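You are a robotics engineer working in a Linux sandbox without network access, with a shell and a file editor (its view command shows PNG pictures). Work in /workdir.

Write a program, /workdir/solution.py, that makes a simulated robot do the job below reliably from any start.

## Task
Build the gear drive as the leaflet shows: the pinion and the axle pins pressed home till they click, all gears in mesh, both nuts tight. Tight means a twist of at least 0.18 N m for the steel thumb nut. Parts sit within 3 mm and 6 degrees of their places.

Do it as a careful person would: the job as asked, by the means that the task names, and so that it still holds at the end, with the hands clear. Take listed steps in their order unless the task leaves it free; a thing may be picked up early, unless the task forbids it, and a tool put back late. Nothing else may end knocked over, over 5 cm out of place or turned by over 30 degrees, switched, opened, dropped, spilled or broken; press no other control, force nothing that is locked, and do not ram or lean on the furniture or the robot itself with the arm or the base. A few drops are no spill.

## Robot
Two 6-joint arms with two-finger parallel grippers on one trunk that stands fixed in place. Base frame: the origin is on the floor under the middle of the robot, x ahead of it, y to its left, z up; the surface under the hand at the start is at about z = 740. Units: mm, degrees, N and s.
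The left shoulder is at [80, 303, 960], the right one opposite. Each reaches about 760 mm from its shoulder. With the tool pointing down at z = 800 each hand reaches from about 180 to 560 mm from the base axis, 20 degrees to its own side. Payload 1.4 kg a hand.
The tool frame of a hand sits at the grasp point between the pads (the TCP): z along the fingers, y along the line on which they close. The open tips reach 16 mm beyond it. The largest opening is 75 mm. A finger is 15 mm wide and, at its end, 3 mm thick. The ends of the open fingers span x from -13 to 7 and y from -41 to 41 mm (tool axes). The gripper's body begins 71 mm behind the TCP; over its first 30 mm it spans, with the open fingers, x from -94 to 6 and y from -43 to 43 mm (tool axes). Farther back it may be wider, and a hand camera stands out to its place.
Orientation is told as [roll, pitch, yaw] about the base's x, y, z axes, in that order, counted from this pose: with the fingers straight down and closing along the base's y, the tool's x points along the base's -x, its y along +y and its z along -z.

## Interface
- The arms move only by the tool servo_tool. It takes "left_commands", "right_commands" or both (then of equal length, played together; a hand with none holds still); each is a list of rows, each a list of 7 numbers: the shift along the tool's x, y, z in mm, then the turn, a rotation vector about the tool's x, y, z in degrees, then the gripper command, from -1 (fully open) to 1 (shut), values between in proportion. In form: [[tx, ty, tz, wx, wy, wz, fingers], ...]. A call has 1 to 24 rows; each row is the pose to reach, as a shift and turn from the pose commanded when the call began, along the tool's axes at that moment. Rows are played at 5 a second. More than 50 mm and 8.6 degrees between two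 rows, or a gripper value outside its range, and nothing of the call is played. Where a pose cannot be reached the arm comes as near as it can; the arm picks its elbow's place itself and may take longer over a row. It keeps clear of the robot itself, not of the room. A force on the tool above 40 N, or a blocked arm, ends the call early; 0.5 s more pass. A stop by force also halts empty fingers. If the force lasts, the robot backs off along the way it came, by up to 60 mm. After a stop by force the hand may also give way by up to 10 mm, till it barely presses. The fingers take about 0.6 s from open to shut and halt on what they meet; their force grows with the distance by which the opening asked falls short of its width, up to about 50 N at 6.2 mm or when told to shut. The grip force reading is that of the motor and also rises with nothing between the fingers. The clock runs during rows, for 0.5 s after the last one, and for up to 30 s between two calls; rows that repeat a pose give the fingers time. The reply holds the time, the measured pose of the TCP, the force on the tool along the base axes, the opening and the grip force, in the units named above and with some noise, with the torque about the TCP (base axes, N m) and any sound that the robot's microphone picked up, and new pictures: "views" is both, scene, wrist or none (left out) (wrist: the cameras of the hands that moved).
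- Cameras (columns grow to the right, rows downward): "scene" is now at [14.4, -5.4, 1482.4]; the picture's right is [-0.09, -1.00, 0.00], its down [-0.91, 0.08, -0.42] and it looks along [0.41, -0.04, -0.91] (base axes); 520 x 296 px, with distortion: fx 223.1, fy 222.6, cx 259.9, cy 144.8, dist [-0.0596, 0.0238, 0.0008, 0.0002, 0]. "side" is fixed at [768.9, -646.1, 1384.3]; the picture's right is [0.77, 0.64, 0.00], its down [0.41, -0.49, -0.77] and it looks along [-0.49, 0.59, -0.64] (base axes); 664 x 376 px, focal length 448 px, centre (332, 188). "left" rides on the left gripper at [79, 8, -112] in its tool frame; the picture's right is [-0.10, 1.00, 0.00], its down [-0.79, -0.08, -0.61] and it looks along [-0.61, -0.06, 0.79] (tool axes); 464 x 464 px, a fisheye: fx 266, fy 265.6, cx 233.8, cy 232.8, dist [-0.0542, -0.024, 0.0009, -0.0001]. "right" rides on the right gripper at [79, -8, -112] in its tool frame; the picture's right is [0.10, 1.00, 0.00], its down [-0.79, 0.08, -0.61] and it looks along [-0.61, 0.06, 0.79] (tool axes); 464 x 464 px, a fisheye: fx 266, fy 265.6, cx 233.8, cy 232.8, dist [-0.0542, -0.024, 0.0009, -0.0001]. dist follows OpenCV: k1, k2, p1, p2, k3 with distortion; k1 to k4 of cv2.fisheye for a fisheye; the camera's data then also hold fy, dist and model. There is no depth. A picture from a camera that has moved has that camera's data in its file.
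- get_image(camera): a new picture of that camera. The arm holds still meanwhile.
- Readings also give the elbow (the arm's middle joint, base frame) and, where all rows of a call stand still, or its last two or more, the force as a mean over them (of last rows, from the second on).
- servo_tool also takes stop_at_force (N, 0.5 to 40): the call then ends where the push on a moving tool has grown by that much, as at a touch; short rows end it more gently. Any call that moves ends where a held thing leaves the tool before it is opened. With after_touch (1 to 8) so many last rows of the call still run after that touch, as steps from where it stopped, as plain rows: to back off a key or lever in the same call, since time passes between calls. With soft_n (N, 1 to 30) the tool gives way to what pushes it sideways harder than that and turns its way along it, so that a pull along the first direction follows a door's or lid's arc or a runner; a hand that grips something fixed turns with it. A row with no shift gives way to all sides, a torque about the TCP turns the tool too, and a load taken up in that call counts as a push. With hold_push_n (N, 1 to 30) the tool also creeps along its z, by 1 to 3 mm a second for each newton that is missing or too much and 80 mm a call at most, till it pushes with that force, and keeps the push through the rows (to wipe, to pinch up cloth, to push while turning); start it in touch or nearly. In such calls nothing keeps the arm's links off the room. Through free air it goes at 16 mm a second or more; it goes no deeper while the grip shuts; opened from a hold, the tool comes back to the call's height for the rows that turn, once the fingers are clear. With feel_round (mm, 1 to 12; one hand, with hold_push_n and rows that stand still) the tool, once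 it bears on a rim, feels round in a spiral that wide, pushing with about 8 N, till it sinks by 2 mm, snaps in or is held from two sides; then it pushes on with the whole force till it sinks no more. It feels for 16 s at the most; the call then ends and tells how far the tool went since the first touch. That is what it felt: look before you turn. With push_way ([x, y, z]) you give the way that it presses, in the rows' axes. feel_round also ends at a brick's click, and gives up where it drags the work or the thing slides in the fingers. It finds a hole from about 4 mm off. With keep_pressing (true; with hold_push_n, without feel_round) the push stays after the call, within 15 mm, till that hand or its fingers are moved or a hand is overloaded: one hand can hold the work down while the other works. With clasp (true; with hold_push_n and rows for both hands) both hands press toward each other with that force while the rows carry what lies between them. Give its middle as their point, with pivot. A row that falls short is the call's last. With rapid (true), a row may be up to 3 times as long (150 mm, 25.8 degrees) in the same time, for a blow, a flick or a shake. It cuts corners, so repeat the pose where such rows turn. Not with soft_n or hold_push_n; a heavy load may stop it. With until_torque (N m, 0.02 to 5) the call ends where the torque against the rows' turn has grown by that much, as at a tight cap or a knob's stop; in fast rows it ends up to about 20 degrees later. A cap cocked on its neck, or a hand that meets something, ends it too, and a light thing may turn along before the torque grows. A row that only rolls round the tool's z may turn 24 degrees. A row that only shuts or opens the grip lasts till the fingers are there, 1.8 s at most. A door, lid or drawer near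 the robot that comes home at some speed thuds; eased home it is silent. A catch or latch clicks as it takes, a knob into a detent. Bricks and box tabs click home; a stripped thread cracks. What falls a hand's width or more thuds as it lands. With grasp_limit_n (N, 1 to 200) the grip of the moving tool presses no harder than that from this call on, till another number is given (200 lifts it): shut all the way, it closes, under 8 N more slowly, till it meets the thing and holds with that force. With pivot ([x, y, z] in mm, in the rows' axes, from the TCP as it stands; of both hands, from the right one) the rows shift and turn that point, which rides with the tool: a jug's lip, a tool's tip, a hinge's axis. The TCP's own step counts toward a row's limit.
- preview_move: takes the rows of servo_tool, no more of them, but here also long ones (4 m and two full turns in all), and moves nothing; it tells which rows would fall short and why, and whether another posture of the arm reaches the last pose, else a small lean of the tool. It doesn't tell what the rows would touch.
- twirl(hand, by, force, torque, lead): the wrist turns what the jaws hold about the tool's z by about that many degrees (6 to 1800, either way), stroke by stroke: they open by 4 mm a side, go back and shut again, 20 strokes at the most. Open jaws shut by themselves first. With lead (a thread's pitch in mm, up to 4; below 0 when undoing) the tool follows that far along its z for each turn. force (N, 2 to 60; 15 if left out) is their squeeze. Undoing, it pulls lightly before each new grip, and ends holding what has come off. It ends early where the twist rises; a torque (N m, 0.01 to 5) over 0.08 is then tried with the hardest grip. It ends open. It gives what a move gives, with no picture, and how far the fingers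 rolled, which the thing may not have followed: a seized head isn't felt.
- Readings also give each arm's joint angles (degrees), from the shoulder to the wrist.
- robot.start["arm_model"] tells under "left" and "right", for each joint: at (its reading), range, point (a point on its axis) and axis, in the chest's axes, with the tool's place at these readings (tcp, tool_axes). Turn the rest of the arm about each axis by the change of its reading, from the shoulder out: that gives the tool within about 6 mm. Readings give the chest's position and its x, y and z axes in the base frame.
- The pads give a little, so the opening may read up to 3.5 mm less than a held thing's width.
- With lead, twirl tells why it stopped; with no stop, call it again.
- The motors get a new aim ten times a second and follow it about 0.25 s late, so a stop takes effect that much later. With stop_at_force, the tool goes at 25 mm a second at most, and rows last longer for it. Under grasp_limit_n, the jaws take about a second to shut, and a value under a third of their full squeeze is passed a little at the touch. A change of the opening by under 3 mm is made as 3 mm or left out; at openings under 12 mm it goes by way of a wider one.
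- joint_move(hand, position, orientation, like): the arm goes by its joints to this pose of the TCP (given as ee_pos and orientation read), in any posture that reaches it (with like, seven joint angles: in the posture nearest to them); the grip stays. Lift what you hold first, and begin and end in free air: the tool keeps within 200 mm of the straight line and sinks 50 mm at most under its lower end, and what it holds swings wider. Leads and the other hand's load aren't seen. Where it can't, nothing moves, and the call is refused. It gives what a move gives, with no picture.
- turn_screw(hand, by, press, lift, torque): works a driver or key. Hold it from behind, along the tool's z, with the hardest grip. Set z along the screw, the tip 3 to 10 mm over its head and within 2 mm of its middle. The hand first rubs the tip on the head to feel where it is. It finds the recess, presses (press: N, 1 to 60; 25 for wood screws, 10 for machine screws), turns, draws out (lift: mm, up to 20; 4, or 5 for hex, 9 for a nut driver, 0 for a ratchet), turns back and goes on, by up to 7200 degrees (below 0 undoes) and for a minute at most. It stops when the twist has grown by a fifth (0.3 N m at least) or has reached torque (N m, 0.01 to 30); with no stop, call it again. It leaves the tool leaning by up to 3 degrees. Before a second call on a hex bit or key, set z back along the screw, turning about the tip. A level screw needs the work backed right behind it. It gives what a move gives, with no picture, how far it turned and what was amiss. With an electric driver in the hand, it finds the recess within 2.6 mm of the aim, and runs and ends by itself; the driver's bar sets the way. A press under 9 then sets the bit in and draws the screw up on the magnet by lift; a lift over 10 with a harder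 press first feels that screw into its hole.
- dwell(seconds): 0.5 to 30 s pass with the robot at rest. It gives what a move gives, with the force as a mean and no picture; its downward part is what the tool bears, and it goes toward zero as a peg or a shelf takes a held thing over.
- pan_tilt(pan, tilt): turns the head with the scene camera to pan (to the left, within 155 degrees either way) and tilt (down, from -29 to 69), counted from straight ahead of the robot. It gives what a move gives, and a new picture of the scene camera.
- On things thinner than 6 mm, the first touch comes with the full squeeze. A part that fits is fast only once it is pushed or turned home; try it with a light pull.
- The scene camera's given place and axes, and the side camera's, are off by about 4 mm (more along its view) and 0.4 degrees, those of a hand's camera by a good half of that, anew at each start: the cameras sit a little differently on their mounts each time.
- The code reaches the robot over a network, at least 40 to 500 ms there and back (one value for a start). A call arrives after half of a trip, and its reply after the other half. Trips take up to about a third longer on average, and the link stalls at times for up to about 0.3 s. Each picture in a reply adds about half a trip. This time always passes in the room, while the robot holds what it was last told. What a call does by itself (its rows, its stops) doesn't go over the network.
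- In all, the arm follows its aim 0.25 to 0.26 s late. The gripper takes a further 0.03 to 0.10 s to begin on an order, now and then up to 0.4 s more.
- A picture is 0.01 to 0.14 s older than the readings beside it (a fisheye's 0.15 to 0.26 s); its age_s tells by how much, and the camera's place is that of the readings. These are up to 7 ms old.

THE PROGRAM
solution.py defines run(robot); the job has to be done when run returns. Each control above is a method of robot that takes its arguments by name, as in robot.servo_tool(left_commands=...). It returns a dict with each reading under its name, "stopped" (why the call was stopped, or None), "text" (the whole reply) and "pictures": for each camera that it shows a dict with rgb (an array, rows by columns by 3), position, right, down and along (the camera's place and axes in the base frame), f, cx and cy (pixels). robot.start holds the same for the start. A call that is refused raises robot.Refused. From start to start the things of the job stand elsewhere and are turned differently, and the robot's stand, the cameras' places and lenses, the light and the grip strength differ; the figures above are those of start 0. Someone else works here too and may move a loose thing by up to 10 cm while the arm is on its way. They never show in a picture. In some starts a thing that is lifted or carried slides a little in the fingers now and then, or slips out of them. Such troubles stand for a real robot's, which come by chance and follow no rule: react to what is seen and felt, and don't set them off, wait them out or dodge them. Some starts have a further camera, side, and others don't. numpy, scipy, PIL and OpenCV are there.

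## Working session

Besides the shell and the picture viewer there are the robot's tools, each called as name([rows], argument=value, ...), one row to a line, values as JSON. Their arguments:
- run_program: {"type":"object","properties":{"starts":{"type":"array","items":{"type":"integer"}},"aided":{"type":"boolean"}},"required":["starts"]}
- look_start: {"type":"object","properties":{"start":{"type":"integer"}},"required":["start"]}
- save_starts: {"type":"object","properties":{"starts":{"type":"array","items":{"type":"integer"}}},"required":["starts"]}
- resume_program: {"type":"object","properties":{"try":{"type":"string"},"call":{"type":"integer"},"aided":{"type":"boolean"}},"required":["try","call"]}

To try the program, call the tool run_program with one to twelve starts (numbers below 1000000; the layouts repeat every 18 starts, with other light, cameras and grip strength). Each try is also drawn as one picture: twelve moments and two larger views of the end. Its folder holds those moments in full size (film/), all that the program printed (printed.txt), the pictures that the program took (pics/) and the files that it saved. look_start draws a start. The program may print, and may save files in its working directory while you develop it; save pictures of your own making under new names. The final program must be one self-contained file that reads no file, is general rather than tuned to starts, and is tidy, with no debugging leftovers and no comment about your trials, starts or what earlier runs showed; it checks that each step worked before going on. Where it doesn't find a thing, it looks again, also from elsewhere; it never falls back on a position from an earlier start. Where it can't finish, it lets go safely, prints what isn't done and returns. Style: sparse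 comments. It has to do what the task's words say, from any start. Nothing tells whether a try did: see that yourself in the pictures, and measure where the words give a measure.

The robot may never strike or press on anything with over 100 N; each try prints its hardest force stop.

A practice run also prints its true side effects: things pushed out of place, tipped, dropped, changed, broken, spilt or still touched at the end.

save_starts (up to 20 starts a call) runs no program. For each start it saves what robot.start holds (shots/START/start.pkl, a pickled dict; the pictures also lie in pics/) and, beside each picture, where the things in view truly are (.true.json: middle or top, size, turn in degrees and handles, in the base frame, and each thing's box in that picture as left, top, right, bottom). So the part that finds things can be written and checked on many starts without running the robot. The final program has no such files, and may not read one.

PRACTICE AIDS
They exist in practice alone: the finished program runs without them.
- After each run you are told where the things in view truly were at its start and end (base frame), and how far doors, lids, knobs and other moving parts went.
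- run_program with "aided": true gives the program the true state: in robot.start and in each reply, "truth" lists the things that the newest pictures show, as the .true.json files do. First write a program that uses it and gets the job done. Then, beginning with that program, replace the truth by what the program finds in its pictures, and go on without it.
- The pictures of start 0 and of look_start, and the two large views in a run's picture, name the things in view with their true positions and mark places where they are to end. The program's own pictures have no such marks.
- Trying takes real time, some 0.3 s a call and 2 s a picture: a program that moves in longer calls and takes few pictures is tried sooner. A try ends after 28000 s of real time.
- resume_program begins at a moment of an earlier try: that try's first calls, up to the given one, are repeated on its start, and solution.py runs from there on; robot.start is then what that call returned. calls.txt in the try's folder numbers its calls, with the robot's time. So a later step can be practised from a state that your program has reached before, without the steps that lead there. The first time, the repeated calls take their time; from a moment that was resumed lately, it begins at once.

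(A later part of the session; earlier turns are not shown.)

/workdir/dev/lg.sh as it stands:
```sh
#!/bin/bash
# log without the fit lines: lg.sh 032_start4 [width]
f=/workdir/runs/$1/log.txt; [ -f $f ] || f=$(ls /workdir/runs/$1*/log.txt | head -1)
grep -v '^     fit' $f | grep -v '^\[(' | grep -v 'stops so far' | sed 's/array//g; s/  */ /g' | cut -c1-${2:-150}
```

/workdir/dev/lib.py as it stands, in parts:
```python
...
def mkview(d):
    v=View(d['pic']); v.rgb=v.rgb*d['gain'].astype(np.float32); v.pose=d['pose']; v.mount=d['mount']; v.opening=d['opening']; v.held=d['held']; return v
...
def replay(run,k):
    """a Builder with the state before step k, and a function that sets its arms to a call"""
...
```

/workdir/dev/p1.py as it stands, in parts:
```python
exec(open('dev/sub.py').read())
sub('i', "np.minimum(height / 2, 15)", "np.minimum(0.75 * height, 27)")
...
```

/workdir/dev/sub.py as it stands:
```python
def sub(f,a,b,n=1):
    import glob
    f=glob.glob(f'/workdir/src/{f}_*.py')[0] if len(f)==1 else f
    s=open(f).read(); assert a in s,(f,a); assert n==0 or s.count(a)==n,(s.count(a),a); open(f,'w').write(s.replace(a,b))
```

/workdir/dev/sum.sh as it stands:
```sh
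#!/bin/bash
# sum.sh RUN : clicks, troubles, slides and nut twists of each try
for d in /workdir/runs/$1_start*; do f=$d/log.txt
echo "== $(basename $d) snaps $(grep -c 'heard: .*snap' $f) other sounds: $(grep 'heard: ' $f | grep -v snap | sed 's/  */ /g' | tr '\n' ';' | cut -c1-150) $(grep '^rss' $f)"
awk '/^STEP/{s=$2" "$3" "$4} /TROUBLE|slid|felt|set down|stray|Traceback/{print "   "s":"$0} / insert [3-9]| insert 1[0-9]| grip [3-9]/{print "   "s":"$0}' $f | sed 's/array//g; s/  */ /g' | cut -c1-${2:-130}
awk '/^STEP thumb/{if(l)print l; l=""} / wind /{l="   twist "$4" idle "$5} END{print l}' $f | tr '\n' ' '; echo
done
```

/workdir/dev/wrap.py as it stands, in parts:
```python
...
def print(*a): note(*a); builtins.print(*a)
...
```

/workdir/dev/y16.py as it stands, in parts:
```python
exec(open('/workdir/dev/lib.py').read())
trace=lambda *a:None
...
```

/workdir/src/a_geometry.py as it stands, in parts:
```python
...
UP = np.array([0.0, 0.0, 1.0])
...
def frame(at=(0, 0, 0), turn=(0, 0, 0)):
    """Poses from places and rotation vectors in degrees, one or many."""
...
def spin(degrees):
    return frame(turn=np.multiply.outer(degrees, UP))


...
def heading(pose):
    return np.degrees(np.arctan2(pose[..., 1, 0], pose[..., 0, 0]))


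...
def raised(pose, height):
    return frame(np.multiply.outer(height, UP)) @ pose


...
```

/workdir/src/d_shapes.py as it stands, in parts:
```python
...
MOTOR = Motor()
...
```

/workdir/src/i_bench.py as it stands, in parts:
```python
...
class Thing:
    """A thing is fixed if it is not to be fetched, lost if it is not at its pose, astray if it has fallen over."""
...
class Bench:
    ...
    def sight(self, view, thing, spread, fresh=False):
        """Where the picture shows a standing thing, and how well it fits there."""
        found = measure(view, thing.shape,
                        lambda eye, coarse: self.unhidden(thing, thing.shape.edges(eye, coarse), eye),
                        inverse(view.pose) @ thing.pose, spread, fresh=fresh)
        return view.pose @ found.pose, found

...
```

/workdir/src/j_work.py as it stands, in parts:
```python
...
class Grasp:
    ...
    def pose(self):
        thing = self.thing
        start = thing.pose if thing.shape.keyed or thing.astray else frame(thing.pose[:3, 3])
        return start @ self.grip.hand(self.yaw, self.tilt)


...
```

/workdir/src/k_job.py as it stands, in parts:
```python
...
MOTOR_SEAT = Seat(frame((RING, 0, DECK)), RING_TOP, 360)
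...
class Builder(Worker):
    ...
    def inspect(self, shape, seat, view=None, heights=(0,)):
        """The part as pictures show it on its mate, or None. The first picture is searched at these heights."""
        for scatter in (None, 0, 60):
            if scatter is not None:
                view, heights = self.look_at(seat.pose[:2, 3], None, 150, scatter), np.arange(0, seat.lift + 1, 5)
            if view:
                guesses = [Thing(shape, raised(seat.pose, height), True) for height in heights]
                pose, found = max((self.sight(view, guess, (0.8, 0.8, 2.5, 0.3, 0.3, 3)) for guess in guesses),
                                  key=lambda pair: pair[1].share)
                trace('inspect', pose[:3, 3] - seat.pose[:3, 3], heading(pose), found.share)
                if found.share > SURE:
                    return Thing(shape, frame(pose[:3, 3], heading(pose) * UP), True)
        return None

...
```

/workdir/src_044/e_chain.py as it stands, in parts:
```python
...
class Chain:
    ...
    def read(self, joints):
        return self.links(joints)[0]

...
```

run_program(starts=[124,125,126,127,128,129])

```text
start 124: the program ran to its end; ended at 2144 s after 851 calls; force stops 0; side effects: none; picture: runs/046_start124/film.png
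truly, at the start (base frame, mm): red gear motor middle [461.0, -461.0, 767.0], turned -90.0 degrees; yellow spacer middle [594.0, 53.0, 755.0], turned -7.0 degrees; yellow gear middle [546.0, 306.0, 765.0], turned 60.0 degrees; orange spacer middle [393.0, 273.0, 759.0], turned 55.0 degrees; orange gear middle [694.0, 219.0, 761.0], turned 104.0 degrees; blue spacer middle [451.0, 239.0, 763.0], turned 113.0 degrees; blue gear middle [647.0, 135.0, 757.0], turned 159.0 degrees; black sleeve middle [326.0, 22.0, 779.0], turned 94.0 degrees; black sleeve middle [418.0, -139.0, 779.0], turned -12.0 degrees; bridge bar middle [370.0, -60.0, 764.0], turned -90.0 degrees; white pinion middle [516.0, -225.0, 758.0], turned 172.0 degrees; axle pin middle [490.0, -260.0, 783.0], turned -90.0 degrees; axle pin middle [490.0, -310.0, 783.0], turned -90.0 degrees; axle pin middle [490.0, -360.0, 783.0], turned -90.0 degrees; steel thumb nut middle [362.0, -427.0, 755.0], turned 31.0 degrees; steel thumb nut middle [582.0, -475.0, 755.0], turned 113.0 degrees
truly, at the end (base frame, mm): red gear motor middle [490.0, -121.0, 779.0], turned -89.0 degrees; yellow spacer middle [490.0, -60.0, 781.0], turned -42.0 degrees; yellow gear middle [490.0, -59.0, 803.0], turned 72.0 degrees; orange spacer middle [490.0, -24.0, 785.0], turned 109.0 degrees; orange gear middle [490.0, -23.0, 807.0], turned 110.0 degrees; blue spacer middle [490.0, 13.0, 789.0], turned 172.0 degrees; blue gear middle [490.0, 13.0, 811.0], turned 109.0 degrees; black sleeve middle [490.0, 54.0, 790.0], turned -147.0 degrees; black sleeve middle [489.0, -174.0, 790.0], turned -107.0 degrees; bridge bar middle [489.0, -61.0, 823.0], turned -90.0 degrees; white pinion middle [490.0, -96.0, 796.0], turned 177.0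 degrees; axle pin middle [490.0, 13.0, 795.0], turned -35.0 degrees; axle pin middle [490.0, -60.0, 795.0], turned -146.0 degrees; axle pin middle [490.0, -23.0, 795.0], turned 135.0 degrees; steel thumb nut middle [491.0, 54.0, 832.0], turned 45.0 degrees; steel thumb nut middle [489.0, -174.0, 832.0], turned 179.0 degrees

start 125: the program ran to its end; ended at 1767 s after 773 calls; force stops 0; side effects: none; picture: runs/046_start125/film.png
truly, at the start (base frame, mm): red gear motor middle [461.0, -461.0, 767.0], turned -66.0 degrees; yellow spacer middle [234.0, 211.0, 755.0], turned -7.0 degrees; yellow gear middle [312.0, 321.0, 765.0], turned -78.0 degrees; orange spacer middle [550.0, 142.0, 759.0], turned -159.0 degrees; orange gear middle [397.0, 164.0, 761.0], turned 89.0 degrees; blue spacer middle [397.0, 272.0, 763.0], turned 62.0 degrees; blue gear middle [550.0, 264.0, 757.0], turned -154.0 degrees; black sleeve middle [502.0, 106.0, 779.0], turned -123.0 degrees; black sleeve middle [505.0, 159.0, 779.0], turned 34.0 degrees; bridge bar middle [270.0, -60.0, 764.0], turned -90.0 degrees; white pinion middle [581.0, -352.0, 758.0], turned 118.0 degrees; axle pin middle [390.0, -260.0, 783.0], turned -90.0 degrees; axle pin middle [390.0, -310.0, 783.0], turned -90.0 degrees; axle pin middle [390.0, -360.0, 783.0], turned -90.0 degrees; steel thumb nut middle [462.0, -224.0, 755.0], turned 12.0 degrees; steel thumb nut middle [564.0, -278.0, 755.0], turned -73.0 degrees
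truly, at the end (base frame, mm): red gear motor middle [389.0, -122.0, 779.0], turned -97.0 degrees; yellow gear middle [390.0, -60.0, 803.0], turned -172.0 degrees; orange gear middle [390.0, -24.0, 807.0], turned 163.0 degrees; blue gear middle [390.0, 13.0, 811.0], turned 5.0 degrees; black sleeve middle [389.0, -175.0, 790.0], turned 178.0 degrees; black sleeve middle [391.0, 54.0, 790.0], turned 40.0 degrees; bridge bar middle [390.0, -60.0, 823.0], turned -90.0 degrees; white pinion middle [391.0, -97.0, 796.0], turned -128.0 degrees; axle pin middle [390.0, -60.0, 795.0], turned -75.0 degrees; axle pin middle [390.0, -23.0, 795.0], turned -75.0 degrees; axle pin middle [390.0, 13.0, 795.0], turned -35.0 degrees; steel thumb nut middle [391.0, 54.0, 833.0], turned 0.0 degrees; steel thumb nut middle [389.0, -174.0, 832.0], turned 21.0 degrees

start 126: the program ran to its end; ended at 1803 s after 779 calls; force stops 0; side effects: none; picture: runs/046_start126/film.png
truly, at the start (base frame, mm): red gear motor middle [278.0, -335.0, 767.0], turned -74.0 degrees; yellow spacer middle [171.0, 101.0, 755.0], turned -55.0 degrees; yellow gear middle [451.0, 53.0, 765.0], turned -70.0 degrees; orange spacer middle [543.0, -79.0, 759.0], turned -168.0 degrees; orange gear middle [292.0, 261.0, 761.0], turned -123.0 degrees; blue spacer middle [252.0, 40.0, 763.0], turned 8.0 degrees; blue gear middle [444.0, -84.0, 757.0], turned 132.0 degrees; black sleeve middle [480.0, 185.0, 779.0], turned 30.0 degrees; black sleeve middle [258.0, 123.0, 779.0], turned 178.0 degrees; bridge bar middle [220.0, -110.0, 764.0], turned -90.0 degrees; white pinion middle [494.0, -274.0, 758.0], turned -71.0 degrees; axle pin middle [340.0, -310.0, 783.0], turned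 -90.0 degrees; axle pin middle [340.0, -360.0, 783.0], turned -90.0 degrees; axle pin middle [340.0, -410.0, 783.0], turned -90.0 degrees; steel thumb nut middle [406.0, -423.0, 755.0], turned 0.0 degrees; steel thumb nut middle [240.0, -448.0, 755.0], turned 70.0 degrees
truly, at the end (base frame, mm): red gear motor middle [341.0, -171.0, 779.0], turned -84.0 degrees; yellow spacer middle [340.0, -110.0, 781.0], turned 36.0 degrees; yellow gear middle [340.0, -110.0, 803.0], turned -66.0 degrees; orange spacer middle [340.0, -74.0, 785.0], turned 177.0 degrees; orange gear middle [340.0, -74.0, 807.0], turned -32.0 degrees; blue spacer middle [340.0, -37.0, 789.0], turned 68.0 degrees; blue gear middle [340.0, -37.0, 811.0], turned -112.0 degrees; black sleeve middle [340.0, -225.0, 790.0], turned 45.0 degrees; black sleeve middle [340.0, 3.0, 790.0], turned -61.0 degrees; bridge bar middle [340.0, -110.0, 823.0], turned -90.0 degrees; white pinion middle [338.0, -146.0, 796.0], turned -124.0 degrees; axle pin middle [340.0, -110.0, 795.0], turned -135.0 degrees; axle pin middle [340.0, -74.0, 795.0], turned -134.0 degrees; axle pin middle [340.0, -37.0, 795.0], turned -135.0 degrees; steel thumb nut middle [340.0, -224.0, 832.0], turned -55.0 degrees; steel thumb nut middle [341.0, 4.0, 833.0], turned 29.0 degrees

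start 127: the program ran to its end; ended at 2123 s after 909 calls; force stops 0; side effects: none; picture: runs/046_start127/film.png
truly, at the start (base frame, mm): red gear motor middle [647.0, -79.0, 767.0], turned -163.0 degrees; yellow spacer middle [566.0, 335.0, 755.0], turned 145.0 degrees; yellow gear middle [525.0, 278.0, 765.0], turned -90.0 degrees; orange spacer middle [328.0, 133.0, 759.0], turned 78.0 degrees; orange gear middle [374.0, 362.0, 761.0], turned 59.0 degrees; blue spacer middle [399.0, 263.0, 763.0], turned 95.0 degrees; blue gear middle [618.0, 284.0, 757.0], turned -5.0 degrees; black sleeve middle [598.0, 73.0, 779.0], turned 131.0 degrees; black sleeve middle [467.0, 276.0, 779.0], turned -106.0 degrees; bridge bar middle [370.0, -10.0, 764.0], turned -90.0 degrees; white pinion middle [489.0, -354.0, 758.0], turned -33.0 degrees; axle pin middle [490.0, -210.0, 783.0], turned -90.0 degrees; axle pin middle [490.0, -260.0, 783.0], turned -90.0 degrees; axle pin middle [490.0, -310.0, 783.0], turned -90.0 degrees; steel thumb nut middle [645.0, -226.0, 755.0], turned 63.0 degrees; steel thumb nut middle [420.0, -339.0, 755.0], turned -21.0 degrees
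truly, at the end (base frame, mm): red gear motor middle [489.0, -71.0, 779.0], turned -88.0 degrees; yellow spacer middle [489.0, -10.0, 781.0], turned -174.0 degrees; yellow gear middle [490.0, -9.0, 803.0], turned -113.0 degrees; orange spacer middle [490.0, 27.0, 785.0], turned 109.0 degrees; orange gear middle [490.0, 27.0, 807.0], turned 59.0 degrees; blue spacer middle [490.0, 64.0, 789.0], turned -25.0 degrees; blue gear middle [490.0, 64.0, 811.0], turned -67.0 degrees; black sleeve middle [489.0, -125.0, 790.0], turned 135.0 degrees; black sleeve middle [490.0, 104.0, 790.0], turned 48.0 degrees; bridge bar middle [489.0, -11.0, 823.0], turned -90.0 degrees; white pinion middle [488.0, -46.0, 796.0], turned -66.0 degrees; axle pin middle [490.0, 63.0, 795.0], turned -120.0 degrees; axle pin middle [490.0, 27.0, 795.0], turned -117.0 degrees; axle pin middle [490.0, -10.0, 795.0], turned -125.0 degrees; steel thumb nut middle [489.0, -124.0, 832.0], turned 53.0 degrees; steel thumb nut middle [490.0, 104.0, 832.0], turned -41.0 degrees

start 128: the program ran to its end; ended at 2191 s after 863 calls; force stops 0; side effects: none; picture: runs/046_start128/film.png
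truly, at the start (base frame, mm): red gear motor middle [340.0, -252.0, 767.0], turned -57.0 degrees; yellow spacer middle [379.0, 417.0, 755.0], turned 107.0 degrees; yellow gear middle [529.0, 362.0, 765.0], turned 76.0 degrees; orange spacer middle [476.0, 273.0, 759.0], turned 70.0 degrees; orange gear middle [586.0, 133.0, 761.0], turned 142.0 degrees; blue spacer middle [353.0, 19.0, 763.0], turned -65.0 degrees; blue gear middle [562.0, -37.0, 757.0], turned -48.0 degrees; black sleeve middle [357.0, 190.0, 779.0], turned -127.0 degrees; black sleeve middle [414.0, 405.0, 779.0], turned -92.0 degrees; bridge bar middle [320.0, 40.0, 764.0], turned -90.0 degrees; white pinion middle [437.0, -342.0, 758.0], turned -105.0 degrees; axle pin middle [440.0, -160.0, 783.0], turned -90.0 degrees; axle pin middle [440.0, -210.0, 783.0], turned -90.0 degrees; axle pin middle [440.0, -260.0, 783.0], turned -90.0 degrees; steel thumb nut middle [499.0, -374.0, 755.0], turned -29.0 degrees; steel thumb nut middle [339.0, -121.0, 755.0], turned -62.0 degrees
truly, at the end (base frame, mm): red gear motor middle [439.0, -21.0, 779.0], turned -90.0 degrees; yellow spacer middle [440.0, 40.0, 781.0], turned 121.0 degrees; yellow gear middle [440.0, 41.0, 803.0], turned 124.0 degrees; orange spacer middle [440.0, 77.0, 785.0], turned 62.0 degrees; orange gear middle [440.0, 77.0, 807.0], turned 170.0 degrees; blue spacer middle [440.0, 113.0, 789.0], turned -34.0 degrees; blue gear middle [440.0, 114.0, 811.0], turned -36.0 degrees; black sleeve middle [439.0, -74.0, 790.0], turned 20.0 degrees; black sleeve middle [440.0, 154.0, 790.0], turned 3.0 degrees; bridge bar middle [439.0, 39.0, 823.0], turned -90.0 degrees; white pinion middle [439.0, 4.0, 796.0], turned -71.0 degrees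; axle pin middle [440.0, 77.0, 795.0], turned -6.0 degrees; axle pin middle [440.0, 40.0, 795.0], turned -150.0 degrees; axle pin middle [440.0, 113.0, 795.0], turned -9.0 degrees; steel thumb nut middle [439.0, -74.0, 832.0], turned -117.0 degrees; steel thumb nut middle [441.0, 154.0, 832.0], turned 92.0 degrees

start 129: the program ran to its end; ended at 2482 s after 896 calls; force stops 0; side effects: none; picture: runs/046_start129/film.png
truly, at the start (base frame, mm): red gear motor middle [619.0, -431.0, 767.0], turned -56.0 degrees; yellow spacer middle [356.0, 250.0, 755.0], turned -34.0 degrees; yellow gear middle [355.0, 321.0, 765.0], turned -132.0 degrees; orange spacer middle [524.0, 133.0, 759.0], turned 124.0 degrees; orange gear middle [499.0, 310.0, 761.0], turned -148.0 degrees; blue spacer middle [539.0, -52.0, 763.0], turned 151.0 degrees; blue gear middle [607.0, -2.0, 757.0], turned 88.0 degrees; black sleeve middle [582.0, -64.0, 779.0], turned -27.0 degrees; black sleeve middle [280.0, 38.0, 779.0], turned -122.0 degrees; bridge bar middle [320.0, -60.0, 764.0], turned -90.0 degrees; white pinion middle [621.0, -204.0, 758.0], turned 145.0 degrees; axle pin middle [440.0, -260.0, 783.0], turned -90.0 degrees; axle pin middle [440.0, -310.0, 783.0], turned -90.0 degrees; axle pin middle [440.0, -360.0, 783.0], turned -90.0 degrees; steel thumb nut middle [528.0, -218.0, 755.0], turned -66.0 degrees; steel thumb nut middle [486.0, -355.0, 755.0], turned 25.0 degrees
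truly, at the end (base frame, mm): red gear motor middle [439.0, -121.0, 779.0], turned -90.0 degrees; yellow spacer middle [440.0, -60.0, 781.0], turned -171.0 degrees; yellow gear middle [440.0, -60.0, 803.0], turned 146.0 degrees; orange spacer middle [440.0, -23.0, 785.0], turned 111.0 degrees; orange gear middle [440.0, -23.0, 807.0], turned 108.0 degrees; blue spacer middle [440.0, 13.0, 789.0], turned 74.0 degrees; blue gear middle [440.0, 13.0, 811.0], turned 41.0 degrees; black sleeve middle [440.0, -174.0, 790.0], turned 4.0 degrees; black sleeve middle [440.0, 53.0, 790.0], turned -42.0 degrees; bridge bar middle [439.0, -60.0, 823.0], turned -90.0 degrees; white pinion middle [439.0, -96.0, 796.0], turned 90.0 degrees; axle pin middle [440.0, 13.0, 795.0], turned -74.0 degrees; axle pin middle [440.0, -23.0, 796.0], turned -70.0 degrees; axle pin middle [440.0, -60.0, 795.0], turned -66.0 degrees; steel thumb nut middle [439.0, -174.0, 832.0], turned -18.0 degrees; steel thumb nut middle [440.0, 54.0, 832.0], turned -133.0 degrees
```

```bash
cd /workdir; dev/sum.sh 046; for s in 124 125 126 127 128 129; do echo "== $s"; dev/lg.sh 046_start$s | grep -B3 -A30 'STEP extra' | grep -v 'wind\|stroke\|turned'; done
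```

```text
== 046_start124 snaps 4 other sounds:  rss 283
 the yellow spacer: [243] slid [ 0.46 0.91 3.39 2.2 -1.29 -0.01] 5.65 42.25 0.71
 the blue gear: [356] TROUBLE the blue gear is not where it was
   twist 0.37 idle 0.06    twist 0.34 idle 0.03 
== 046_start125 snaps 4 other sounds:  rss 263
 the motor 149.1: [74] set down 0.0 [210. -99. 0.] 0.02
   twist 0.36 idle 0.04    twist 0.41 idle 0.04 
== 046_start126 snaps 4 other sounds:  rss 265
 the pinion 207.9: [98] TROUBLE the fingers do not get down round a part
   twist 0.35 idle 0.03    twist 0.37 idle 0.05 
== 046_start127 snaps 4 other sounds:  rss 277
 the motor 183.6: [85] TROUBLE the fingers did not close on the motor
 the motor 183.6: [99] TROUBLE the fingers did not close on the motor
 the motor 183.6: [118] TROUBLE the fingers did not close on the motor
 the motor 183.6: [136] set down 0.0 [ 210. -132. 0.] 47.1
 the pinion 418.4: [182] TROUBLE the fingers do not get down round a part
   twist 0.4 idle 0.03    twist 0.35 idle 0.04 
== 046_start128 snaps 4 other sounds:  [222] heard: thud; rss 294
 the yellow spacer: [223] TROUBLE the left arm was stopped: stopped in row 6 (left hand): the held thing left the tool; the comman
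 thumb nut 2: [703] TROUBLE <run_path>.Trouble: the fingers do not get down round a part
   twist 0.43 idle 0.05    twist 0.38 idle 0.06 
== 046_start129 snaps 4 other sounds:  rss 330
 the motor 208.1: [74] TROUBLE the motor is not where it was
 the motor 208.1: [89] set down 0.0 [210. -99. 0.] 32.94
 the pinion 345.7: [126] TROUBLE the pinion is not where it was
 the pinion 345.7: [130] TROUBLE the pinion is not where it was
 the pinion 345.7: [134] TROUBLE the pinion is not where it was
 the pinion 345.7: [141] TROUBLE the pinion is not where it was
 the pinion 345.7: [145] TROUBLE the pinion is not where it was
 the pinion 345.7: [163] slid [ -0.12 -0.18 -6.97 0.12 -0.33 -36.12] 19.06 28.77 0.49
 the pinion 345.7: [163] set down 0.0 [175. -99. 0.] 24.96
 the blue spacer: [331] TROUBLE the blue spacer is not where it was
 the blue gear: [418] TROUBLE the blue gear is not where it was
 the blue gear: [423] TROUBLE the blue gear is not where it was
 the blue gear: [446] grip 3 [-0.49 -0.19 -2.53] [-0.62 -0.4 0.51]
 the blue gear: [451] grip 4 [ 0.44 -1.67 0.22] [0.43 1.05 1.6 ]
 sleeve 2 1416.2: [523] slid [-0.68 -0.02 2.27 0.02 0.23 -0. ] 29.8 41.53 0.72
 thumb nut 1: [697] TROUBLE <run_path>.Trouble: the fingers are not round the nut
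   twist 0.38 idle 0.05    twist 0.4 idle 0.05 
== 124
 [812] inspect [ 0.47 -0.78 1.11] -0.6 0.87
STEP extra 2057.2 814
TURN -7
 [821] grip 0 [-0.71 -0.47 -0.03] [ 0.06 -0.28 0.85]
 [824] home [ 1.32 -0.18 -0.09] 0.3 [ 0.47 -2.72 0.32] 
 [824] home [ 1.32 -0.18 -0.09] 0.3 [ 0.47 -2.72 0.32] 
 [828] inspect [ 0.48 0.12 -1.21] -6.51 0.8
STEP true 2095.1 830
 [832] inspect [ 0.33 -0.14 -0.13] -4.92 0.85
 [841] grip 0 [-0.82 1.05 -0.11] [0.13 0.3 0.44]
 [844] home [-0.71 0.25 0.3 ] 0.02 [-0.86 2.26 -0.58] 
 [844] home [-0.71 0.25 0.3 ] 0.02 [-0.86 2.26 -0.58] 
 [848] inspect [-0.12 0.53 0.22] 0.84 0.74
rss 283
== 125
 [750] inspect [ 0.54 -0.11 -0.32] -0.1 0.82
STEP extra 1720.8 752
TURN -7
 [760] grip 0 [-0.06 0.68 0.34] [ 0.02 -0.06 0.55]
 [763] home [1.39 0.61 0.34] 0.38 [ 0.35 -0.61 0.64] 
 [763] home [1.39 0.61 0.34] 0.38 [ 0.35 -0.61 0.64] 
 [767] inspect [ 0.35 0.28 -0.29] -6.23 0.81
STEP true 1757.1 769
 [771] inspect [ 0.7 -0.42 3.83] 0.48 0.73
rss 263
== 126
 [751] inspect [ 0.14 -0.1 0.37] 0.37 0.82
STEP extra 1743.2 753
TURN 7
 [762] grip 0 [ 2.57 1.8 -0.39] [-0.09 -0.14 0.43]
 [765] grip 1 [-0.62 -0.54 -0.62] [-0.06 -0.12 0.73]
 [768] home [-0.71 -0.78 0.2 ] 0.07 [-0.4 1.01 -1.74] 
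 [768] home [-0.71 -0.78 0.2 ] 0.07 [-0.4 1.01 -1.74] 
 [772] inspect [-0.07 -0.46 0.48] 6.54 0.77
STEP true 1793.4 775
 [777] inspect [ 0.08 -0.77 4.38] 0.81 0.69
rss 265
== 127
 [869] inspect [ 0.71 -0.64 1.39] -0.1 0.95
STEP extra 2038.5 871
TURN -7
 [878] grip 0 [ 1.48 -0.27 -0.58] [-0.01 0.02 0.51]
 [881] home [ 3.24 0.34 -0.54] 0.27 [-0.53 1.84 -2.58] 
 [881] home [ 3.24 0.34 -0.54] 0.27 [-0.53 1.84 -2.58] 
 [885] inspect [ 0.08 0.31 -0.78] -6.25 0.83
STEP true 2073.6 887
 [889] inspect [0.42 0.1 0.17] -5.28 0.86
 [899] grip 0 [-1.79 1.3 1.87] [-0.4 1.15 0.29]
 [902] home [-0.42 -0.91 0.3 ] 0.04 [ 0.97 -2.27 1.22] 
 [902] home [-0.42 -0.91 0.3 ] 0.04 [ 0.97 -2.27 1.22] 
 [906] inspect [-0.04 -0.36 -0.72] 1.52 0.65
rss 277
== 128
 [827] inspect [ 0.63 -0.44 1.6 ] 0.11 0.93
STEP extra 2109.1 829
TURN -7
 [836] grip 0 [ 1.13 1.66 -0.53] [ 0.19 -0.41 0.51]
 [839] home [0.82 0.17 0.22] 0.46 [ 1.86 -1.63 0.32] 
 [839] home [0.82 0.17 0.22] 0.46 [ 1.86 -1.63 0.32] 
 [843] inspect [-0.14 0.27 0.14] -5.52 0.84
STEP true 2147.4 845
 [847] inspect [-0.36 -0.14 0.22] -4.75 0.94
 [853] grip 0 [-0.06 1.75 0.9 ] [-0.01 -0.11 0.6 ]
 [856] home [ 0.45 -0.23 0.37] 0.19 [-2.31 2.87 -1.72] 
 [856] home [ 0.45 -0.23 0.37] 0.19 [-2.31 2.87 -1.72] 
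 [860] inspect [ 0.1 -0.37 -0.45] 0.44 0.84
rss 294
== 129
 [860] inspect [-0.41 -0.45 0.4 ] 0.01 0.88
STEP extra 2393.3 862
TURN -7
 [870] grip 0 [ 0.8 -0.18 -0.9 ] [0.14 0.21 0.84]
 [873] home [ 1.15 -0.09 0.08] 0.29 [ 0.63 -1.67 0.19] 
 [873] home [ 1.15 -0.09 0.08] 0.29 [ 0.63 -1.67 0.19] 
 [877] inspect [ 0.51 0.22 -0.55] -6.25 0.77
STEP true 2437.1 879
 [881] inspect [0.29 0.12 0.08] -4.94 0.79
 [887] grip 0 [1.22 1.83 0.05] [-0.02 0.04 0.68]
 [890] home [ 0.32 -0.71 0.47] 0.17 [-1.34 2.07 -0.38] 
 [890] home [ 0.32 -0.71 0.47] 0.17 [-1.34 2.07 -0.38] 
 [894] inspect [-0.19 -0.65 0.27] 0.45 0.76
rss 330
```

```bash
cd /workdir; cat > dev/y17.py <<'EOF'
exec(open('/workdir/dev/lib.py').read())
trace=lambda *a:None
for s,calls in ((124,(812,828,832,848)),(125,(750,767,771)),(126,(751,772,777)),(127,(869,885,889,906)),(128,(827,843,847,860)),(129,(860,877,881,894))):
    b,at,L=replay(f'046_start{s}/',16); b.things=[t for t in b.things if t.shape is not MOTOR]
    for c in calls:
        d=[d for d in L['views'] if d['call']==c][-1]; v=mkview(d); out=[]
        for h in (-12,-8,-4,0,4,8,12):
            p,f=b.sight(v,Thing(MOTOR,MOTOR_SEAT.pose@spin(h),True),(0.8,0.8,1,0.3,0.3,3)); out.append(f'{heading(p):5.1f} {f.share:.2f} {f.support.sum():3.0f}')
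        print(s,c,' | '.join(out))
EOF
python3 dev/y17.py; sed -n '/^def fit(/,$p' src/c_view.py; grep -n "class Fit" -A22 src/c_view.py
```

```text
124 812 -11.3 0.64  90 |  -7.7 0.67  90 |  -0.7 0.84 116 |  -0.4 0.85 114 |   0.2 0.86 112 |   7.4 0.72  95 |  10.9 0.68  90
124 828  -7.5 0.62  71 |  -6.5 0.83  97 |  -5.9 0.88  99 |   0.6 0.68  61 |   2.3 0.65  59 |   7.9 0.59  55 |  11.3 0.49  51
124 832  -8.6 0.70 103 |  -6.0 0.80 119 |  -5.7 0.85 120 |  -4.9 0.84 113 |   3.3 0.69  92 |   6.6 0.66  89 |  12.0 0.57  77
124 848 -13.2 0.43  42 |  -7.2 0.47  45 |   0.5 0.54  56 |   0.8 0.75  67 |   1.5 0.71  70 |   8.6 0.56  55 |  10.3 0.47  49
125 750 -12.2 0.64  82 |  -7.3 0.63  81 |  -0.3 0.76  99 |  -0.1 0.81 103 |   0.1 0.80 102 |   6.9 0.70  86 |  12.0 0.63  77
125 767  -9.0 0.55  66 |  -6.3 0.67  82 |  -6.1 0.82  81 |   0.8 0.75  72 |   2.1 0.68  74 |   6.2 0.63  73 |  11.8 0.53  62
125 771 -11.5 0.67  87 |  -6.0 0.82 107 |  -5.8 0.81 105 |   0.1 0.63  82 |   1.1 0.70  88 |   7.7 0.58  72 |  11.8 0.60  74
126 751 -11.8 0.67  85 |  -8.3 0.64  81 |   0.2 0.84 111 |   0.4 0.85 110 |   0.6 0.83 107 |   7.3 0.72  91 |  11.9 0.64  79
126 772 -11.6 0.54  44 |  -8.8 0.55  44 |  -3.0 0.56  45 |   0.8 0.50  45 |   6.4 0.77  71 |   6.6 0.77  71 |  12.9 0.52  48
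126 777 -13.3 0.67  84 |  -8.2 0.67  84 |  -4.7 0.67  83 |   0.9 0.69  90 |   6.3 0.88 114 |   6.5 0.85 109 |  12.0 0.72  90
127 869 -11.0 0.64  90 |  -7.8 0.74  98 |  -0.3 0.89 123 |   0.1 0.88 118 |   0.5 0.89 116 |   7.8 0.74  98 |  11.3 0.69  89
127 885 -12.6 0.57  47 |  -6.2 0.77  57 |  -5.7 0.80  51 |   0.9 0.64  46 |   2.8 0.54  37 |   9.6 0.50  38 |  11.0 0.48  34
127 889  -7.9 0.75 111 |  -6.4 0.86 126 |  -5.9 0.88 123 |  -4.8 0.78 104 |   2.3 0.70  93 |   6.4 0.63  83 |  12.3 0.61  81
127 906 -12.7 0.49  30 |  -7.2 0.54  31 |  -2.2 0.56  29 |   1.5 0.64  36 |   2.5 0.65  42 |   9.2 0.43  27 |  10.7 0.43  34
128 827 -10.9 0.69  95 |  -7.8 0.71  97 |  -0.0 0.87 122 |   0.2 0.92 124 |   0.5 0.90 119 |   7.7 0.75  99 |  11.4 0.71  93
128 843 -10.8 0.59  62 |  -5.6 0.80  70 |  -5.2 0.82  72 |   1.2 0.65  52 |   3.0 0.70  59 |   9.6 0.51  46 |  11.5 0.56  51
128 847 -12.2 0.71 100 |  -5.5 0.87 128 |  -5.2 0.91 127 |   0.3 0.75 103 |   2.8 0.72  97 |   7.7 0.67  90 |  12.0 0.66  88
128 860 -11.4 0.67  57 |  -7.9 0.72  61 |  -2.3 0.66  55 |   0.4 0.87  70 |   1.0 0.84  68 |   8.1 0.70  58 |  10.9 0.58  48
129 860 -11.2 0.69  88 |  -6.4 0.77  95 |  -0.1 0.89 115 |   0.0 0.88 113 |   0.3 0.86 111 |   7.2 0.74  92 |  11.9 0.70  85
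129 877 -12.1 0.61  73 |  -6.6 0.74  92 |  -6.2 0.82  94 |   0.6 0.66  64 |   2.7 0.62  65 |   6.0 0.59  66 |  11.1 0.52  60
129 881 -11.6 0.72  92 |  -5.9 0.85 109 |  -5.7 0.84 108 |  -4.9 0.82 105 |   1.5 0.70  88 |   8.6 0.61  76 |  11.7 0.63  77
129 894 -10.3 0.60  71 |  -7.2 0.63  65 |  -2.5 0.69  73 |   0.5 0.76  70 |   1.4 0.64  62 |   7.4 0.60  57 |  11.1 0.44  47
def fit(view, model, place, cov, start=None, reach=None, margin=1.5):
    """Moves a model till its edges lie on the picture's.

    place(values) is the model's pose in the camera's frame; the values are
    expected near zero with covariance cov. One more unknown, the width that
    blur adds to every shape, is fitted along with them.
    """
    count = len(cov)
    values = np.r_[np.zeros(count) if start is None else start, 0.0]
    prior = np.diag(np.r_[np.zeros(count), 0.2 ** -2])
    prior[:count, :count] = np.linalg.inv(cov)
    nudges = np.vstack([np.zeros(count), 1e-3 * np.eye(count)])
    if reach is None:
        pose = place(values[:count])
        points = model(inverse(pose)[:3, 3], True)[:, :3]
        tried = view.pixels(moved(place(values[:count] + np.vstack([nudges[0], np.linalg.cholesky(cov).T])), points))
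        reach = np.clip(2 * np.median(norm(norm(tried[1:] - tried[0]).T)), 3, 35) if len(points) else 3
    for reach in [*np.geomspace(reach, 2, 2 + int(2.2 * np.log(reach / 2))), 2]:
        pose = place(values[:count])
        edges = model(inverse(pose)[:3, 3], reach > 5)
        edges = edges[view.shows(moved(pose, edges[:, :3]), margin)]
        if len(edges) < 6:
            return Fit(place(nudges[0]), nudges[0], cov, edges, np.zeros(len(edges)))
        pixels, along, out = (view.pixels(moved(pose, edges[:, :3] + 0.1 * way))
                              for way in (0, edges[:, 3:6], edges[:, 6:9]))
        normals = unit(along - pixels)[:, ::-1] * (-1, 1)
        normals *= np.where(((out - pixels) * normals).sum(1) < 0, -1, 1)[:, None]
        shift, strength = probe(view, pixels, normals, edges[:, 9:], reach, np.clip(reach / 4, 1, 4))
        goal = (pixels * normals).sum(1) + shift
        trust = np.where(strength > 4, np.minimum(strength / 20, 1), 0)
        for scale in (0.7 * reach, 0.4 * reach, max(0.25 * reach, 0.5)):
            tried = (view.pixels(moved(place(values[:count] + nudges), edges[:, :3])) * normals).sum(2)
            miss = tried[0] + values[count] - goal
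            slopes = np.c_[(tried[1:] - tried[0]).T / 1e-3, np.ones(len(miss))]
            weight = trust / (1 + (miss / scale) ** 2) ** 2 / (2 * scale) ** 2
            precision = slopes.T @ (slopes * weight[:, None]) + prior
            values = values - np.linalg.solve(precision, slopes.T @ (weight * miss) + prior @ values)
    values, cov = values[:count], np.linalg.inv(precision)[:count, :count]
    return Fit(place(values), values, cov, edges, trust * (abs(miss) < 0.8))
153:class Fit:
154-    pose: np.ndarray
155-    values: np.ndarray
156-    cov: np.ndarray
157-    edges: np.ndarray
158-    support: np.ndarray
159-
160-    @property
161-    def hits(self):
162-        return self.support > 0
163-
164-    @property
165-    def share(self):
166-        return self.hits.sum() / max(len(self.hits), 12)
167-
168-
169-def fit(view, model, place, cov, start=None, reach=None, margin=1.5):
170-    """Moves a model till its edges lie on the picture's.
171-
172-    place(values) is the model's pose in the camera's frame; the values are
173-    expected near zero with covariance cov. One more unknown, the width that
174-    blur adds to every shape, is fitted along with them.
175-    """
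```

```bash
cd /workdir; dev/lg.sh 046_start129 | sed -n '/STEP the motor/,/STEP axle pin 1/p'; dev/lg.sh 046_start127 | sed -n '/STEP the motor/,/STEP axle pin 1/p'
```

```text
STEP the motor 208.1 72
 [72] plan True 45.06 right 180 -16
 [74] TROUBLE the motor is not where it was
 [77] plan False 38.25 right 0 33
 [83] grip 0 [-0.73 0.76 1.13] [ 0.02 -0.01 0.81]
 [89] set down 0.0 [210. -99. 0.] 32.94
 [96] plan True 26.07 right 180 0
 [107] grip 0 [-0.33 0.39 -0.35] [ 0.28 -0.1 0.94]
 [118] insert 0 [-0.34 0.32] -8.25 0.15 [0.23 0.11 3.4 ]
 [119] home [-0.04 0.75 0.04] 0.23 [-0.14 0.61 2.5 ] 
 [119] home [-0.04 0.75 0.04] 0.23 [-0.14 0.61 2.5 ] 
 [123] inspect [ 0.19 0.23 -0.1 ] 0.22 0.92
STEP the pinion 345.7 123
 [123] plan True 39.76 right 345 -16
 [126] TROUBLE the pinion is not where it was
 [128] plan False 34.16 right 105 25
 [130] TROUBLE the pinion is not where it was
 [132] plan True 66.75 right 345 -16
 [134] TROUBLE the pinion is not where it was
 [138] plan True 90.03 right 345 -16
 [141] TROUBLE the pinion is not where it was
 [143] plan False 37.47 right 75 33
 [145] TROUBLE the pinion is not where it was
 [147] plan False 37.17 right 135 25
 [157] grip 0 [-0.59 -0.67 0.83] [-0.34 0.5 0.53]
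 [163] slid [ -0.12 -0.18 -6.97 0.12 -0.33 -36.12] 19.06 28.77 0.49
 [163] set down 0.0 [175. -99. 0.] 24.96
 [169] plan True 9.81 right 165 0
 [176] grip 0 [ 0.52 -0.64 -0.69] [-0.19 0.02 1.03]
 [186] insert 0 [-0.88 -1.05] -8.05 0.05 [0.72 0.95 4.82]
 [189] heard: snap
 [193] inspect [-0.1 -0.21 -0.5 ] -72.02 0.74
 [195] inspect [-0.37 -0.27 0.45] 0.33 0.92
STEP axle pin 1 562.2 195
STEP the motor 183.6 70
 [70] plan False 117.36 right 195 47
 [78] grip 0 [-0.61 -1.93 -2.81] [-0.06 0.3 0.25]
 [81] grip 1 [0.42 1.85 2.7 ] [ 0.49 -0.53 0.81]
 [85] TROUBLE the fingers did not close on the motor
 [89] plan False 123.1 right 165 47
 [95] grip 0 [-0.34 0.46 0.59] [-0.04 0.2 0.84]
 [99] TROUBLE the fingers did not close on the motor
 [103] plan False 133.34 right 210 54
 [111] grip 0 [-2.27 -0.71 -0.88] [0.25 0.21 0.86]
 [114] grip 1 [0.87 2.07 2.95] [-0.15 -0.62 0.66]
 [118] TROUBLE the fingers did not close on the motor
 [122] plan False 148.26 right 165 47
 [130] grip 0 [-1.23 0.35 -1.43] [ 0.52 -1.59 0.66]
 [136] set down 0.0 [ 210. -132. 0.] 47.1
 [143] plan True 33.38 right 180 0
 [153] grip 0 [-0.89 0.69 -0.35] [ 0.17 -0.37 0.53]
 [169] insert 0 [0.44 0.09] -8.17 0.09 [ 0.84 -1.8 2.07]
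 [170] home [ 0.48 -0.17 -0.21] 0.07 [ 0.91 -1.09 0.66] 
 [170] home [ 0.48 -0.17 -0.21] 0.07 [ 0.91 -1.09 0.66] 
 [174] inspect [ 0.18 -0.01 -0.41] -0.04 0.91
STEP the pinion 418.4 174
 [174] plan True 23.83 right 15 -8
 [182] grip 0 [-0.65 -0.98 -4.17] [-0.59 -1.1 -0.05]
 [182] TROUBLE the fingers do not get down round a part
 [186] plan True 27.44 right 45 0
 [195] grip 0 [-0.8 -0.8 -1.09] [-0.42 0.2 0.5 ]
 [209] insert 0 [-0.62 -0.22] -7.66 0.47 [ 0.44 -0.88 3.3 ]
 [212] heard: snap
 [216] inspect [-0.14 0.07 -0.71] -85.67 0.75
 [219] inspect [ 0.35 -0.01 -0.29] 0.08 0.88
STEP axle pin 1 519.0 219
```

```bash
cd /workdir; cat > /tmp/e5.py <<'EOF'
exec(open('dev/sub.py').read())
sub('k', """        for scatter in (None, 0, 60):
            if scatter is not None:
                view, heights""", """        turns = range(-12, 13, 4) if shape is MOTOR else (0,)
        for scatter in (None, 0, 60):
            if scatter is not None:
                view, heights""")
sub('k', """                guesses = [Thing(shape, raised(seat.pose, height), True) for height in heights]
""", """                guesses = [Thing(shape, seat.pose @ frame(height * UP, turn * UP), True)
                           for height, turn in product(heights, turns)]
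""")
EOF
python3 /tmp/e5.py; sed -n '/STEP the pinion/,/STEP axle pin 1/p' runs/046_start129/log.txt | grep -v 'fit v.* sight_plate' | grep -v '^\[(' | sed 's/array//g; s/  */ /g; s/ sd .*//' | head -120; cat dev/vw.py
```

```text
STEP the pinion 345.7 123
 [123] plan True 39.76 right 345 -16
 fit v41 refine 16/133 [ 1.42 -1.54 -0.01 0. 0. -0. ]
 fit v41 refine 17/132 [-0.11 -1.37 0.03 0. -0. 0. ]
 fit v41 refine 18/133 [ 1.33 -1.52 -0.01 0. 0. -0. ]
 fit v41 refine 6/132 [ 0.58 0.84 -0.03 -0. 0. -0. ]
 fit v41 refine 17/132 [-0.17 -1.35 0.03 0. -0. 0. ]
 fit v41 refine 17/132 [ 0.62 -1.47 0.01 0. 0. 0. ]
 fit v41 refine 17/103 [-0.2 0.21 0. -0. -0. -0. ]
 fit v41 refine 17/103 [-0.22 0.22 0. -0. -0. -0. ]
 fit v41 refine 19/103 [ 1.07 -0.74 0.03 0. 0. -0. ]
 fit v41 refine 21/103 [-0.39 0.39 -0.01 -0. -0. -0. ]
 fit v41 refine 20/103 [-0.82 0.58 -0.03 -0. 0. -0. ]
 fit v41 refine 17/103 [ 0.46 -0.24 0.02 -0. -0. 0. ]
 fit v41 refine 28/165 [-0.36 0.01 -0.01 0. 0. 0. ]
 fit v41 refine 29/165 [-0.29 -0.05 -0.01 0. 0. 0. ]
 fit v41 refine 34/165 [ 1.86 1.17 -0.01 -0. 0. -0. ]
 fit v41 refine 31/165 [ 0.25 2.13 -0.04 -0. -0. -0. ]
 fit v41 refine 24/165 [-1.68 -0.45 -0.02 0. -0. 0. ]
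 fit v41 refine 31/165 [-0.42 -1.37 0.01 0. -0. -0. ]
 fit v41 measure 24/104 [-2.05 2.3 -0.03 -0.01 -0. -0. ]
 fit v41 refine 40/105 [-2.13 2.35 -0.02 -0. -0. 0.24]
 fit v41 refine 18/104 [ 0.17 -0.62 0. -0. 0. -0.17]
 fit v41 refine 25/103 [ 1.2 0. 0.01 0. 0. -0.11]
 fit v41 refine 32/103 [-1.75 2.17 -0.02 -0. -0. -0.2 ]
 fit v41 refine 24/105 [-1.24 -0.39 -0.02 -0. -0. 0.01]
 fit v41 refine 25/105 [-0.13 -2.56 0.01 0. 0. -0.09]
 fit v41 refine 21/192 [ 0.34 -2.24 0.02 0.01 -0. -0. ]
 fit v41 refine 18/192 [ 0.16 0.85 -0.01 -0. -0. 0. ]
 fit v41 refine 20/192 [ 1.4 0.86 -0.05 -0. 0.01 -0. ]
 fit v41 refine 18/192 [ 0.26 0.84 -0. -0. -0. -0. ]
 fit v41 refine 19/192 [-0.22 1.01 0.01 -0. -0. 0. ]
 fit v41 refine 21/192 [ 0.32 -2.23 0.02 0.01 -0. -0. ]
 fit v41 refine 132/132 [ 1.44 1.05 -0.01 0.03 0.02 0. ]
 fit v41 refine 30/93 [-0.14 3.85 0.02 -0.01 -0. -0. ]
 fit v41 refine 50/132 [ 0.85 -0.9 -0. 0. 0. 0. ]
 fit v41 refine 33/131 [ 0.64 -3.33 0.01 0.01 0. -0. ]
 fit v41 refine 103/103 [-0.34 -1.29 0.23 -0.01 -0.01 -0. ]
 fit v41 refine 55/165 [ 0.4 -2.32 0.09 0. -0. 0. ]
 fit v41 refine 62/165 [ 0.3 -2.21 0.04 0. 0. -0. ]
 fit v41 refine 54/165 [ 0.52 -2.29 0.1 0. -0. -0. ]
 fit v41 refine 22/165 [-0.4 2.5 -0.05 -0. -0. -0. ]
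 fit v41 refine 43/165 [-0.33 -1.47 0.03 0. -0. -0. ]
 fit v41 refine 56/165 [ 0.39 -2.26 0.08 0. -0. 0. ]
 fit v41 refine 31/92 [ 2.01 0.49 0.05 -0. 0. 0. ]
 fit v41 refine 42/148 [ 1.47 0.26 0.04 0. -0. 0. ]
 fit v41 refine 34/150 [ 0.86 0.24 -0. -0. 0. 0. ]
 fit v41 refine 47/147 [ 1.99 0.17 0.07 -0. -0. 0. ]
 fit v41 refine 47/152 [ 0.47 1.81 0.04 -0. -0. 0. ]
 fit v41 refine 62/157 [-1.88 0.49 -0.03 -0. -0. -0. ]
 fit v41 refine 58/151 [ 0.7 -2.06 0. 0. 0. -0. ]
 fit v41 refine 35/103 [-0.79 -1.51 -0. 0. -0. 0. ]
 fit v41 refine 26/69 [-0.97 -3.5 0.23 0. -0. 0. ]
 fit v41 measure 48/105 [ 1.64 -0.85 0.01 -0. 0. 0. ]
 fit v41 refine 70/103 [ 1.79 0.43 0.06 -0. 0.01 1.27]
 fit v41 measure 7/90 [-1.36 -0.09 0.03 -0. -0. -0. ]
 fit v41 refine 27/100 [-2.3 -0.32 0.06 0. -0. -0.01]
 fit v41 refine 173/192 [-2.22 -0.97 0.29 0.14 -0.01 0. ]
 fit v41 refine 67/117 [ 3.72 0.03 0.06 -0.01 0.01 0. ]
 fit v41 refine 31/192 [-0.91 -0.96 0.02 -0. 0.01 0. ]
 [126] TROUBLE the pinion is not where it was
 [128] plan False 34.16 right 105 25
 fit v42 refine 124/133 [-2.96 -6.95 0.06 0.01 0.01 0. ]
 fit v42 refine 11/76 [ 1.72 0.9 0.03 -0. 0. -0. ]
 fit v42 refine 7/76 [ 0.89 0.57 -0.01 -0. 0. 0. ]
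 fit v42 refine 13/69 [ 2.03 0.82 0.01 -0. 0. 0. ]
 fit v42 refine 14/78 [ 1.14 1.7 0.04 -0. 0. -0. ]
 fit v42 refine 9/74 [-1.1 -0.62 0.01 0. -0. -0. ]
 fit v42 refine 10/64 [-0.57 -1.86 -0.02 0. -0. 0. ]
 fit v42 refine 26/116 [ 0.92 0.49 0. 0. -0. -0. ]
 fit v42 refine 26/116 [ 0.84 0.53 -0. 0. -0. 0. ]
 fit v42 refine 23/102 [ 1.94 -0.3 0.03 -0. 0. 0. ]
 fit v42 refine 30/121 [ 0.17 1.07 -0. 0. -0. 0. ]
 fit v42 refine 24/117 [-1.59 -0.78 0.01 0. -0. 0. ]
 fit v42 refine 24/101 [-0.63 -1.72 -0.03 0. -0. 0. ]
 fit v42 measure 25/92 [-4.11 -2.78 -0.03 -0. -0. 0. ]
 fit v42 refine 18/99 [-3.61 -2.08 0.02 0. -0. 0.16]
 fit v42 refine 18/98 [-1.27 0.18 0.04 -0. -0. -0.03]
 fit v42 refine 16/98 [ 1.73 0.08 -0.05 0. 0. 0.04]
 fit v42 refine 13/97 [-0.19 1.63 0.06 -0. -0. 0.2 ]
 fit v42 refine 21/97 [-2.18 -0.55 0.04 0. -0. -0.07]
 fit v42 refine 19/98 [ 0.45 -1.79 -0.06 0. 0. -0.17]
 fit v42 refine 49/192 [-0.09 -1.51 -0.1 0.01 0. -0. ]
 fit v42 refine 40/192 [-0.2 -0.61 -0.01 0.01 -0. -0. ]
 fit v42 refine 29/192 [ 1.11 0.76 -0.09 -0. 0.01 0. ]
 fit v42 refine 35/192 [-0.18 1.44 0.1 -0. -0.01 0. ]
 fit v42 refine 40/192 [-0.61 -0.93 0.02 0. -0. -0. ]
 fit v42 refine 44/192 [-0.45 -2. -0.02 0. -0. 0. ]
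 fit v42 refine 45/103 [ 1.96 0.54 0.01 0. 0. -0. ]
 fit v42 refine 52/165 [ 0.03 2.94 0.08 -0. -0.01 0. ]
 fit v42 refine 42/165 [ 0.46 0.14 0. -0. 0. 0. ]
 fit v42 refine 51/165 [ 2.11 -0.42 -0.05 -0. 0. -0. ]
 fit v42 refine 53/165 [ 0.18 2.69 0.09 0. -0. 0. ]
 fit v42 refine 48/165 [-2.05 0.98 0.06 -0.01 0. 0. ]
 fit v42 refine 55/165 [ 0.44 -2.76 -0.12 -0. -0. 0. ]
 fit v42 refine 57/60 [ 0.47 -0.85 -0. -0. -0. 0. ]
 fit v42 refine 43/103 [-0.3 -0.01 0.12 0. 0.01 -0. ]
 fit v42 refine 41/103 [-0.23 -0. 0.12 0. 0.01 0. ]
 fit v42 refine 43/100 [-0.07 -0.01 0.07 0. 0.01 0. ]
 fit v42 refine 42/103 [-0.25 0. 0.12 0. 0.01 0. ]
 fit v42 refine 47/103 [-0.51 -0.09 0.13 0. 0. -0. ]
 fit v42 refine 43/103 [-0.35 -0.02 0.13 0. 0.01 -0. ]
 fit v42 refine 32/103 [-0.27 -0.22 -0.02 -0. -0. -0. ]
 fit v42 refine 67/165 [ 0.11 -0.33 -0.05 0. -0. -0. ]
 fit v42 refine 67/165 [ 0.08 -0.35 -0.05 0. -0. -0. ]
 fit v42 refine 65/165 [ 0.38 -0.01 -0.04 -0. -0. -0. ]
 fit v42 refine 43/165 [ 0.01 2.3 0.15 -0.01 0. 0. ]
 fit v42 refine 38/165 [-1.27 -0.55 -0.03 -0. -0. 0. ]
 fit v42 refine 67/165 [ 0.02 -0.52 -0.06 -0. -0. 0. ]
 fit v42 refine 45/103 [-0.55 2.25 0.13 -0.01 0. 0. ]
 fit v42 refine 77/165 [ 1.82 2.9 0.13 -0.01 0. -0. ]
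 fit v42 refine 59/165 [ 1.18 0.54 0. 0. -0. 0. ]
 fit v42 refine 61/165 [ 1.5 0.63 -0.03 0. -0. -0. ]
 fit v42 refine 70/165 [ 1.3 2.73 0.11 -0.01 0. 0. ]
 fit v42 refine 45/165 [-1.95 -0.34 0.01 0. -0. -0. ]
 fit v42 refine 49/165 [-0.98 -2.55 -0.16 0. -0. -0. ]
 fit v42 measure 39/92 [-0.97 2.1 0.16 -0. 0. 0. ]
 fit v42 refine 77/100 [-0.86 2.09 0.13 0. 0. -0.24]
 fit v42 measure 5/93 [-0.31 -0.04 0.01 -0. 0. 0. ]
 fit v42 refine 28/99 [-0.34 1.6 0.11 -0. 0. -0.16]
exec(open('/workdir/dev/lib.py').read())
# vw.py run call0 call1 [zoom]: the views between two calls, with the last refine fit
L=load(sys.argv[1]); a,b=map(int,sys.argv[2:4]); z=float(sys.argv[4]) if len(sys.argv)>4 else 150; ims=[]
for n,d in enumerate(L['views']):
    if a<=d['call']<=b:
        F=[f for f in L['fits'] if f['n']==n and f['who']=='refine' and len(f['px'])] if len(sys.argv)>5 else []
        sets=[s for f in F[-1:] for s in ((f['px'][f['hits']],(0,255,0)),(f['px'][~f['hits']],(0,0,255)))]
        ims.append(overlay(d['pic']['rgb']*d['gain'],sets,box=(232,232 if z>200 else 225,z),text=f"v{n} c{d['call']} {d['side'][0]} {d['opening']:.1f}",flip=False))
tile(ims[:12],4)
```

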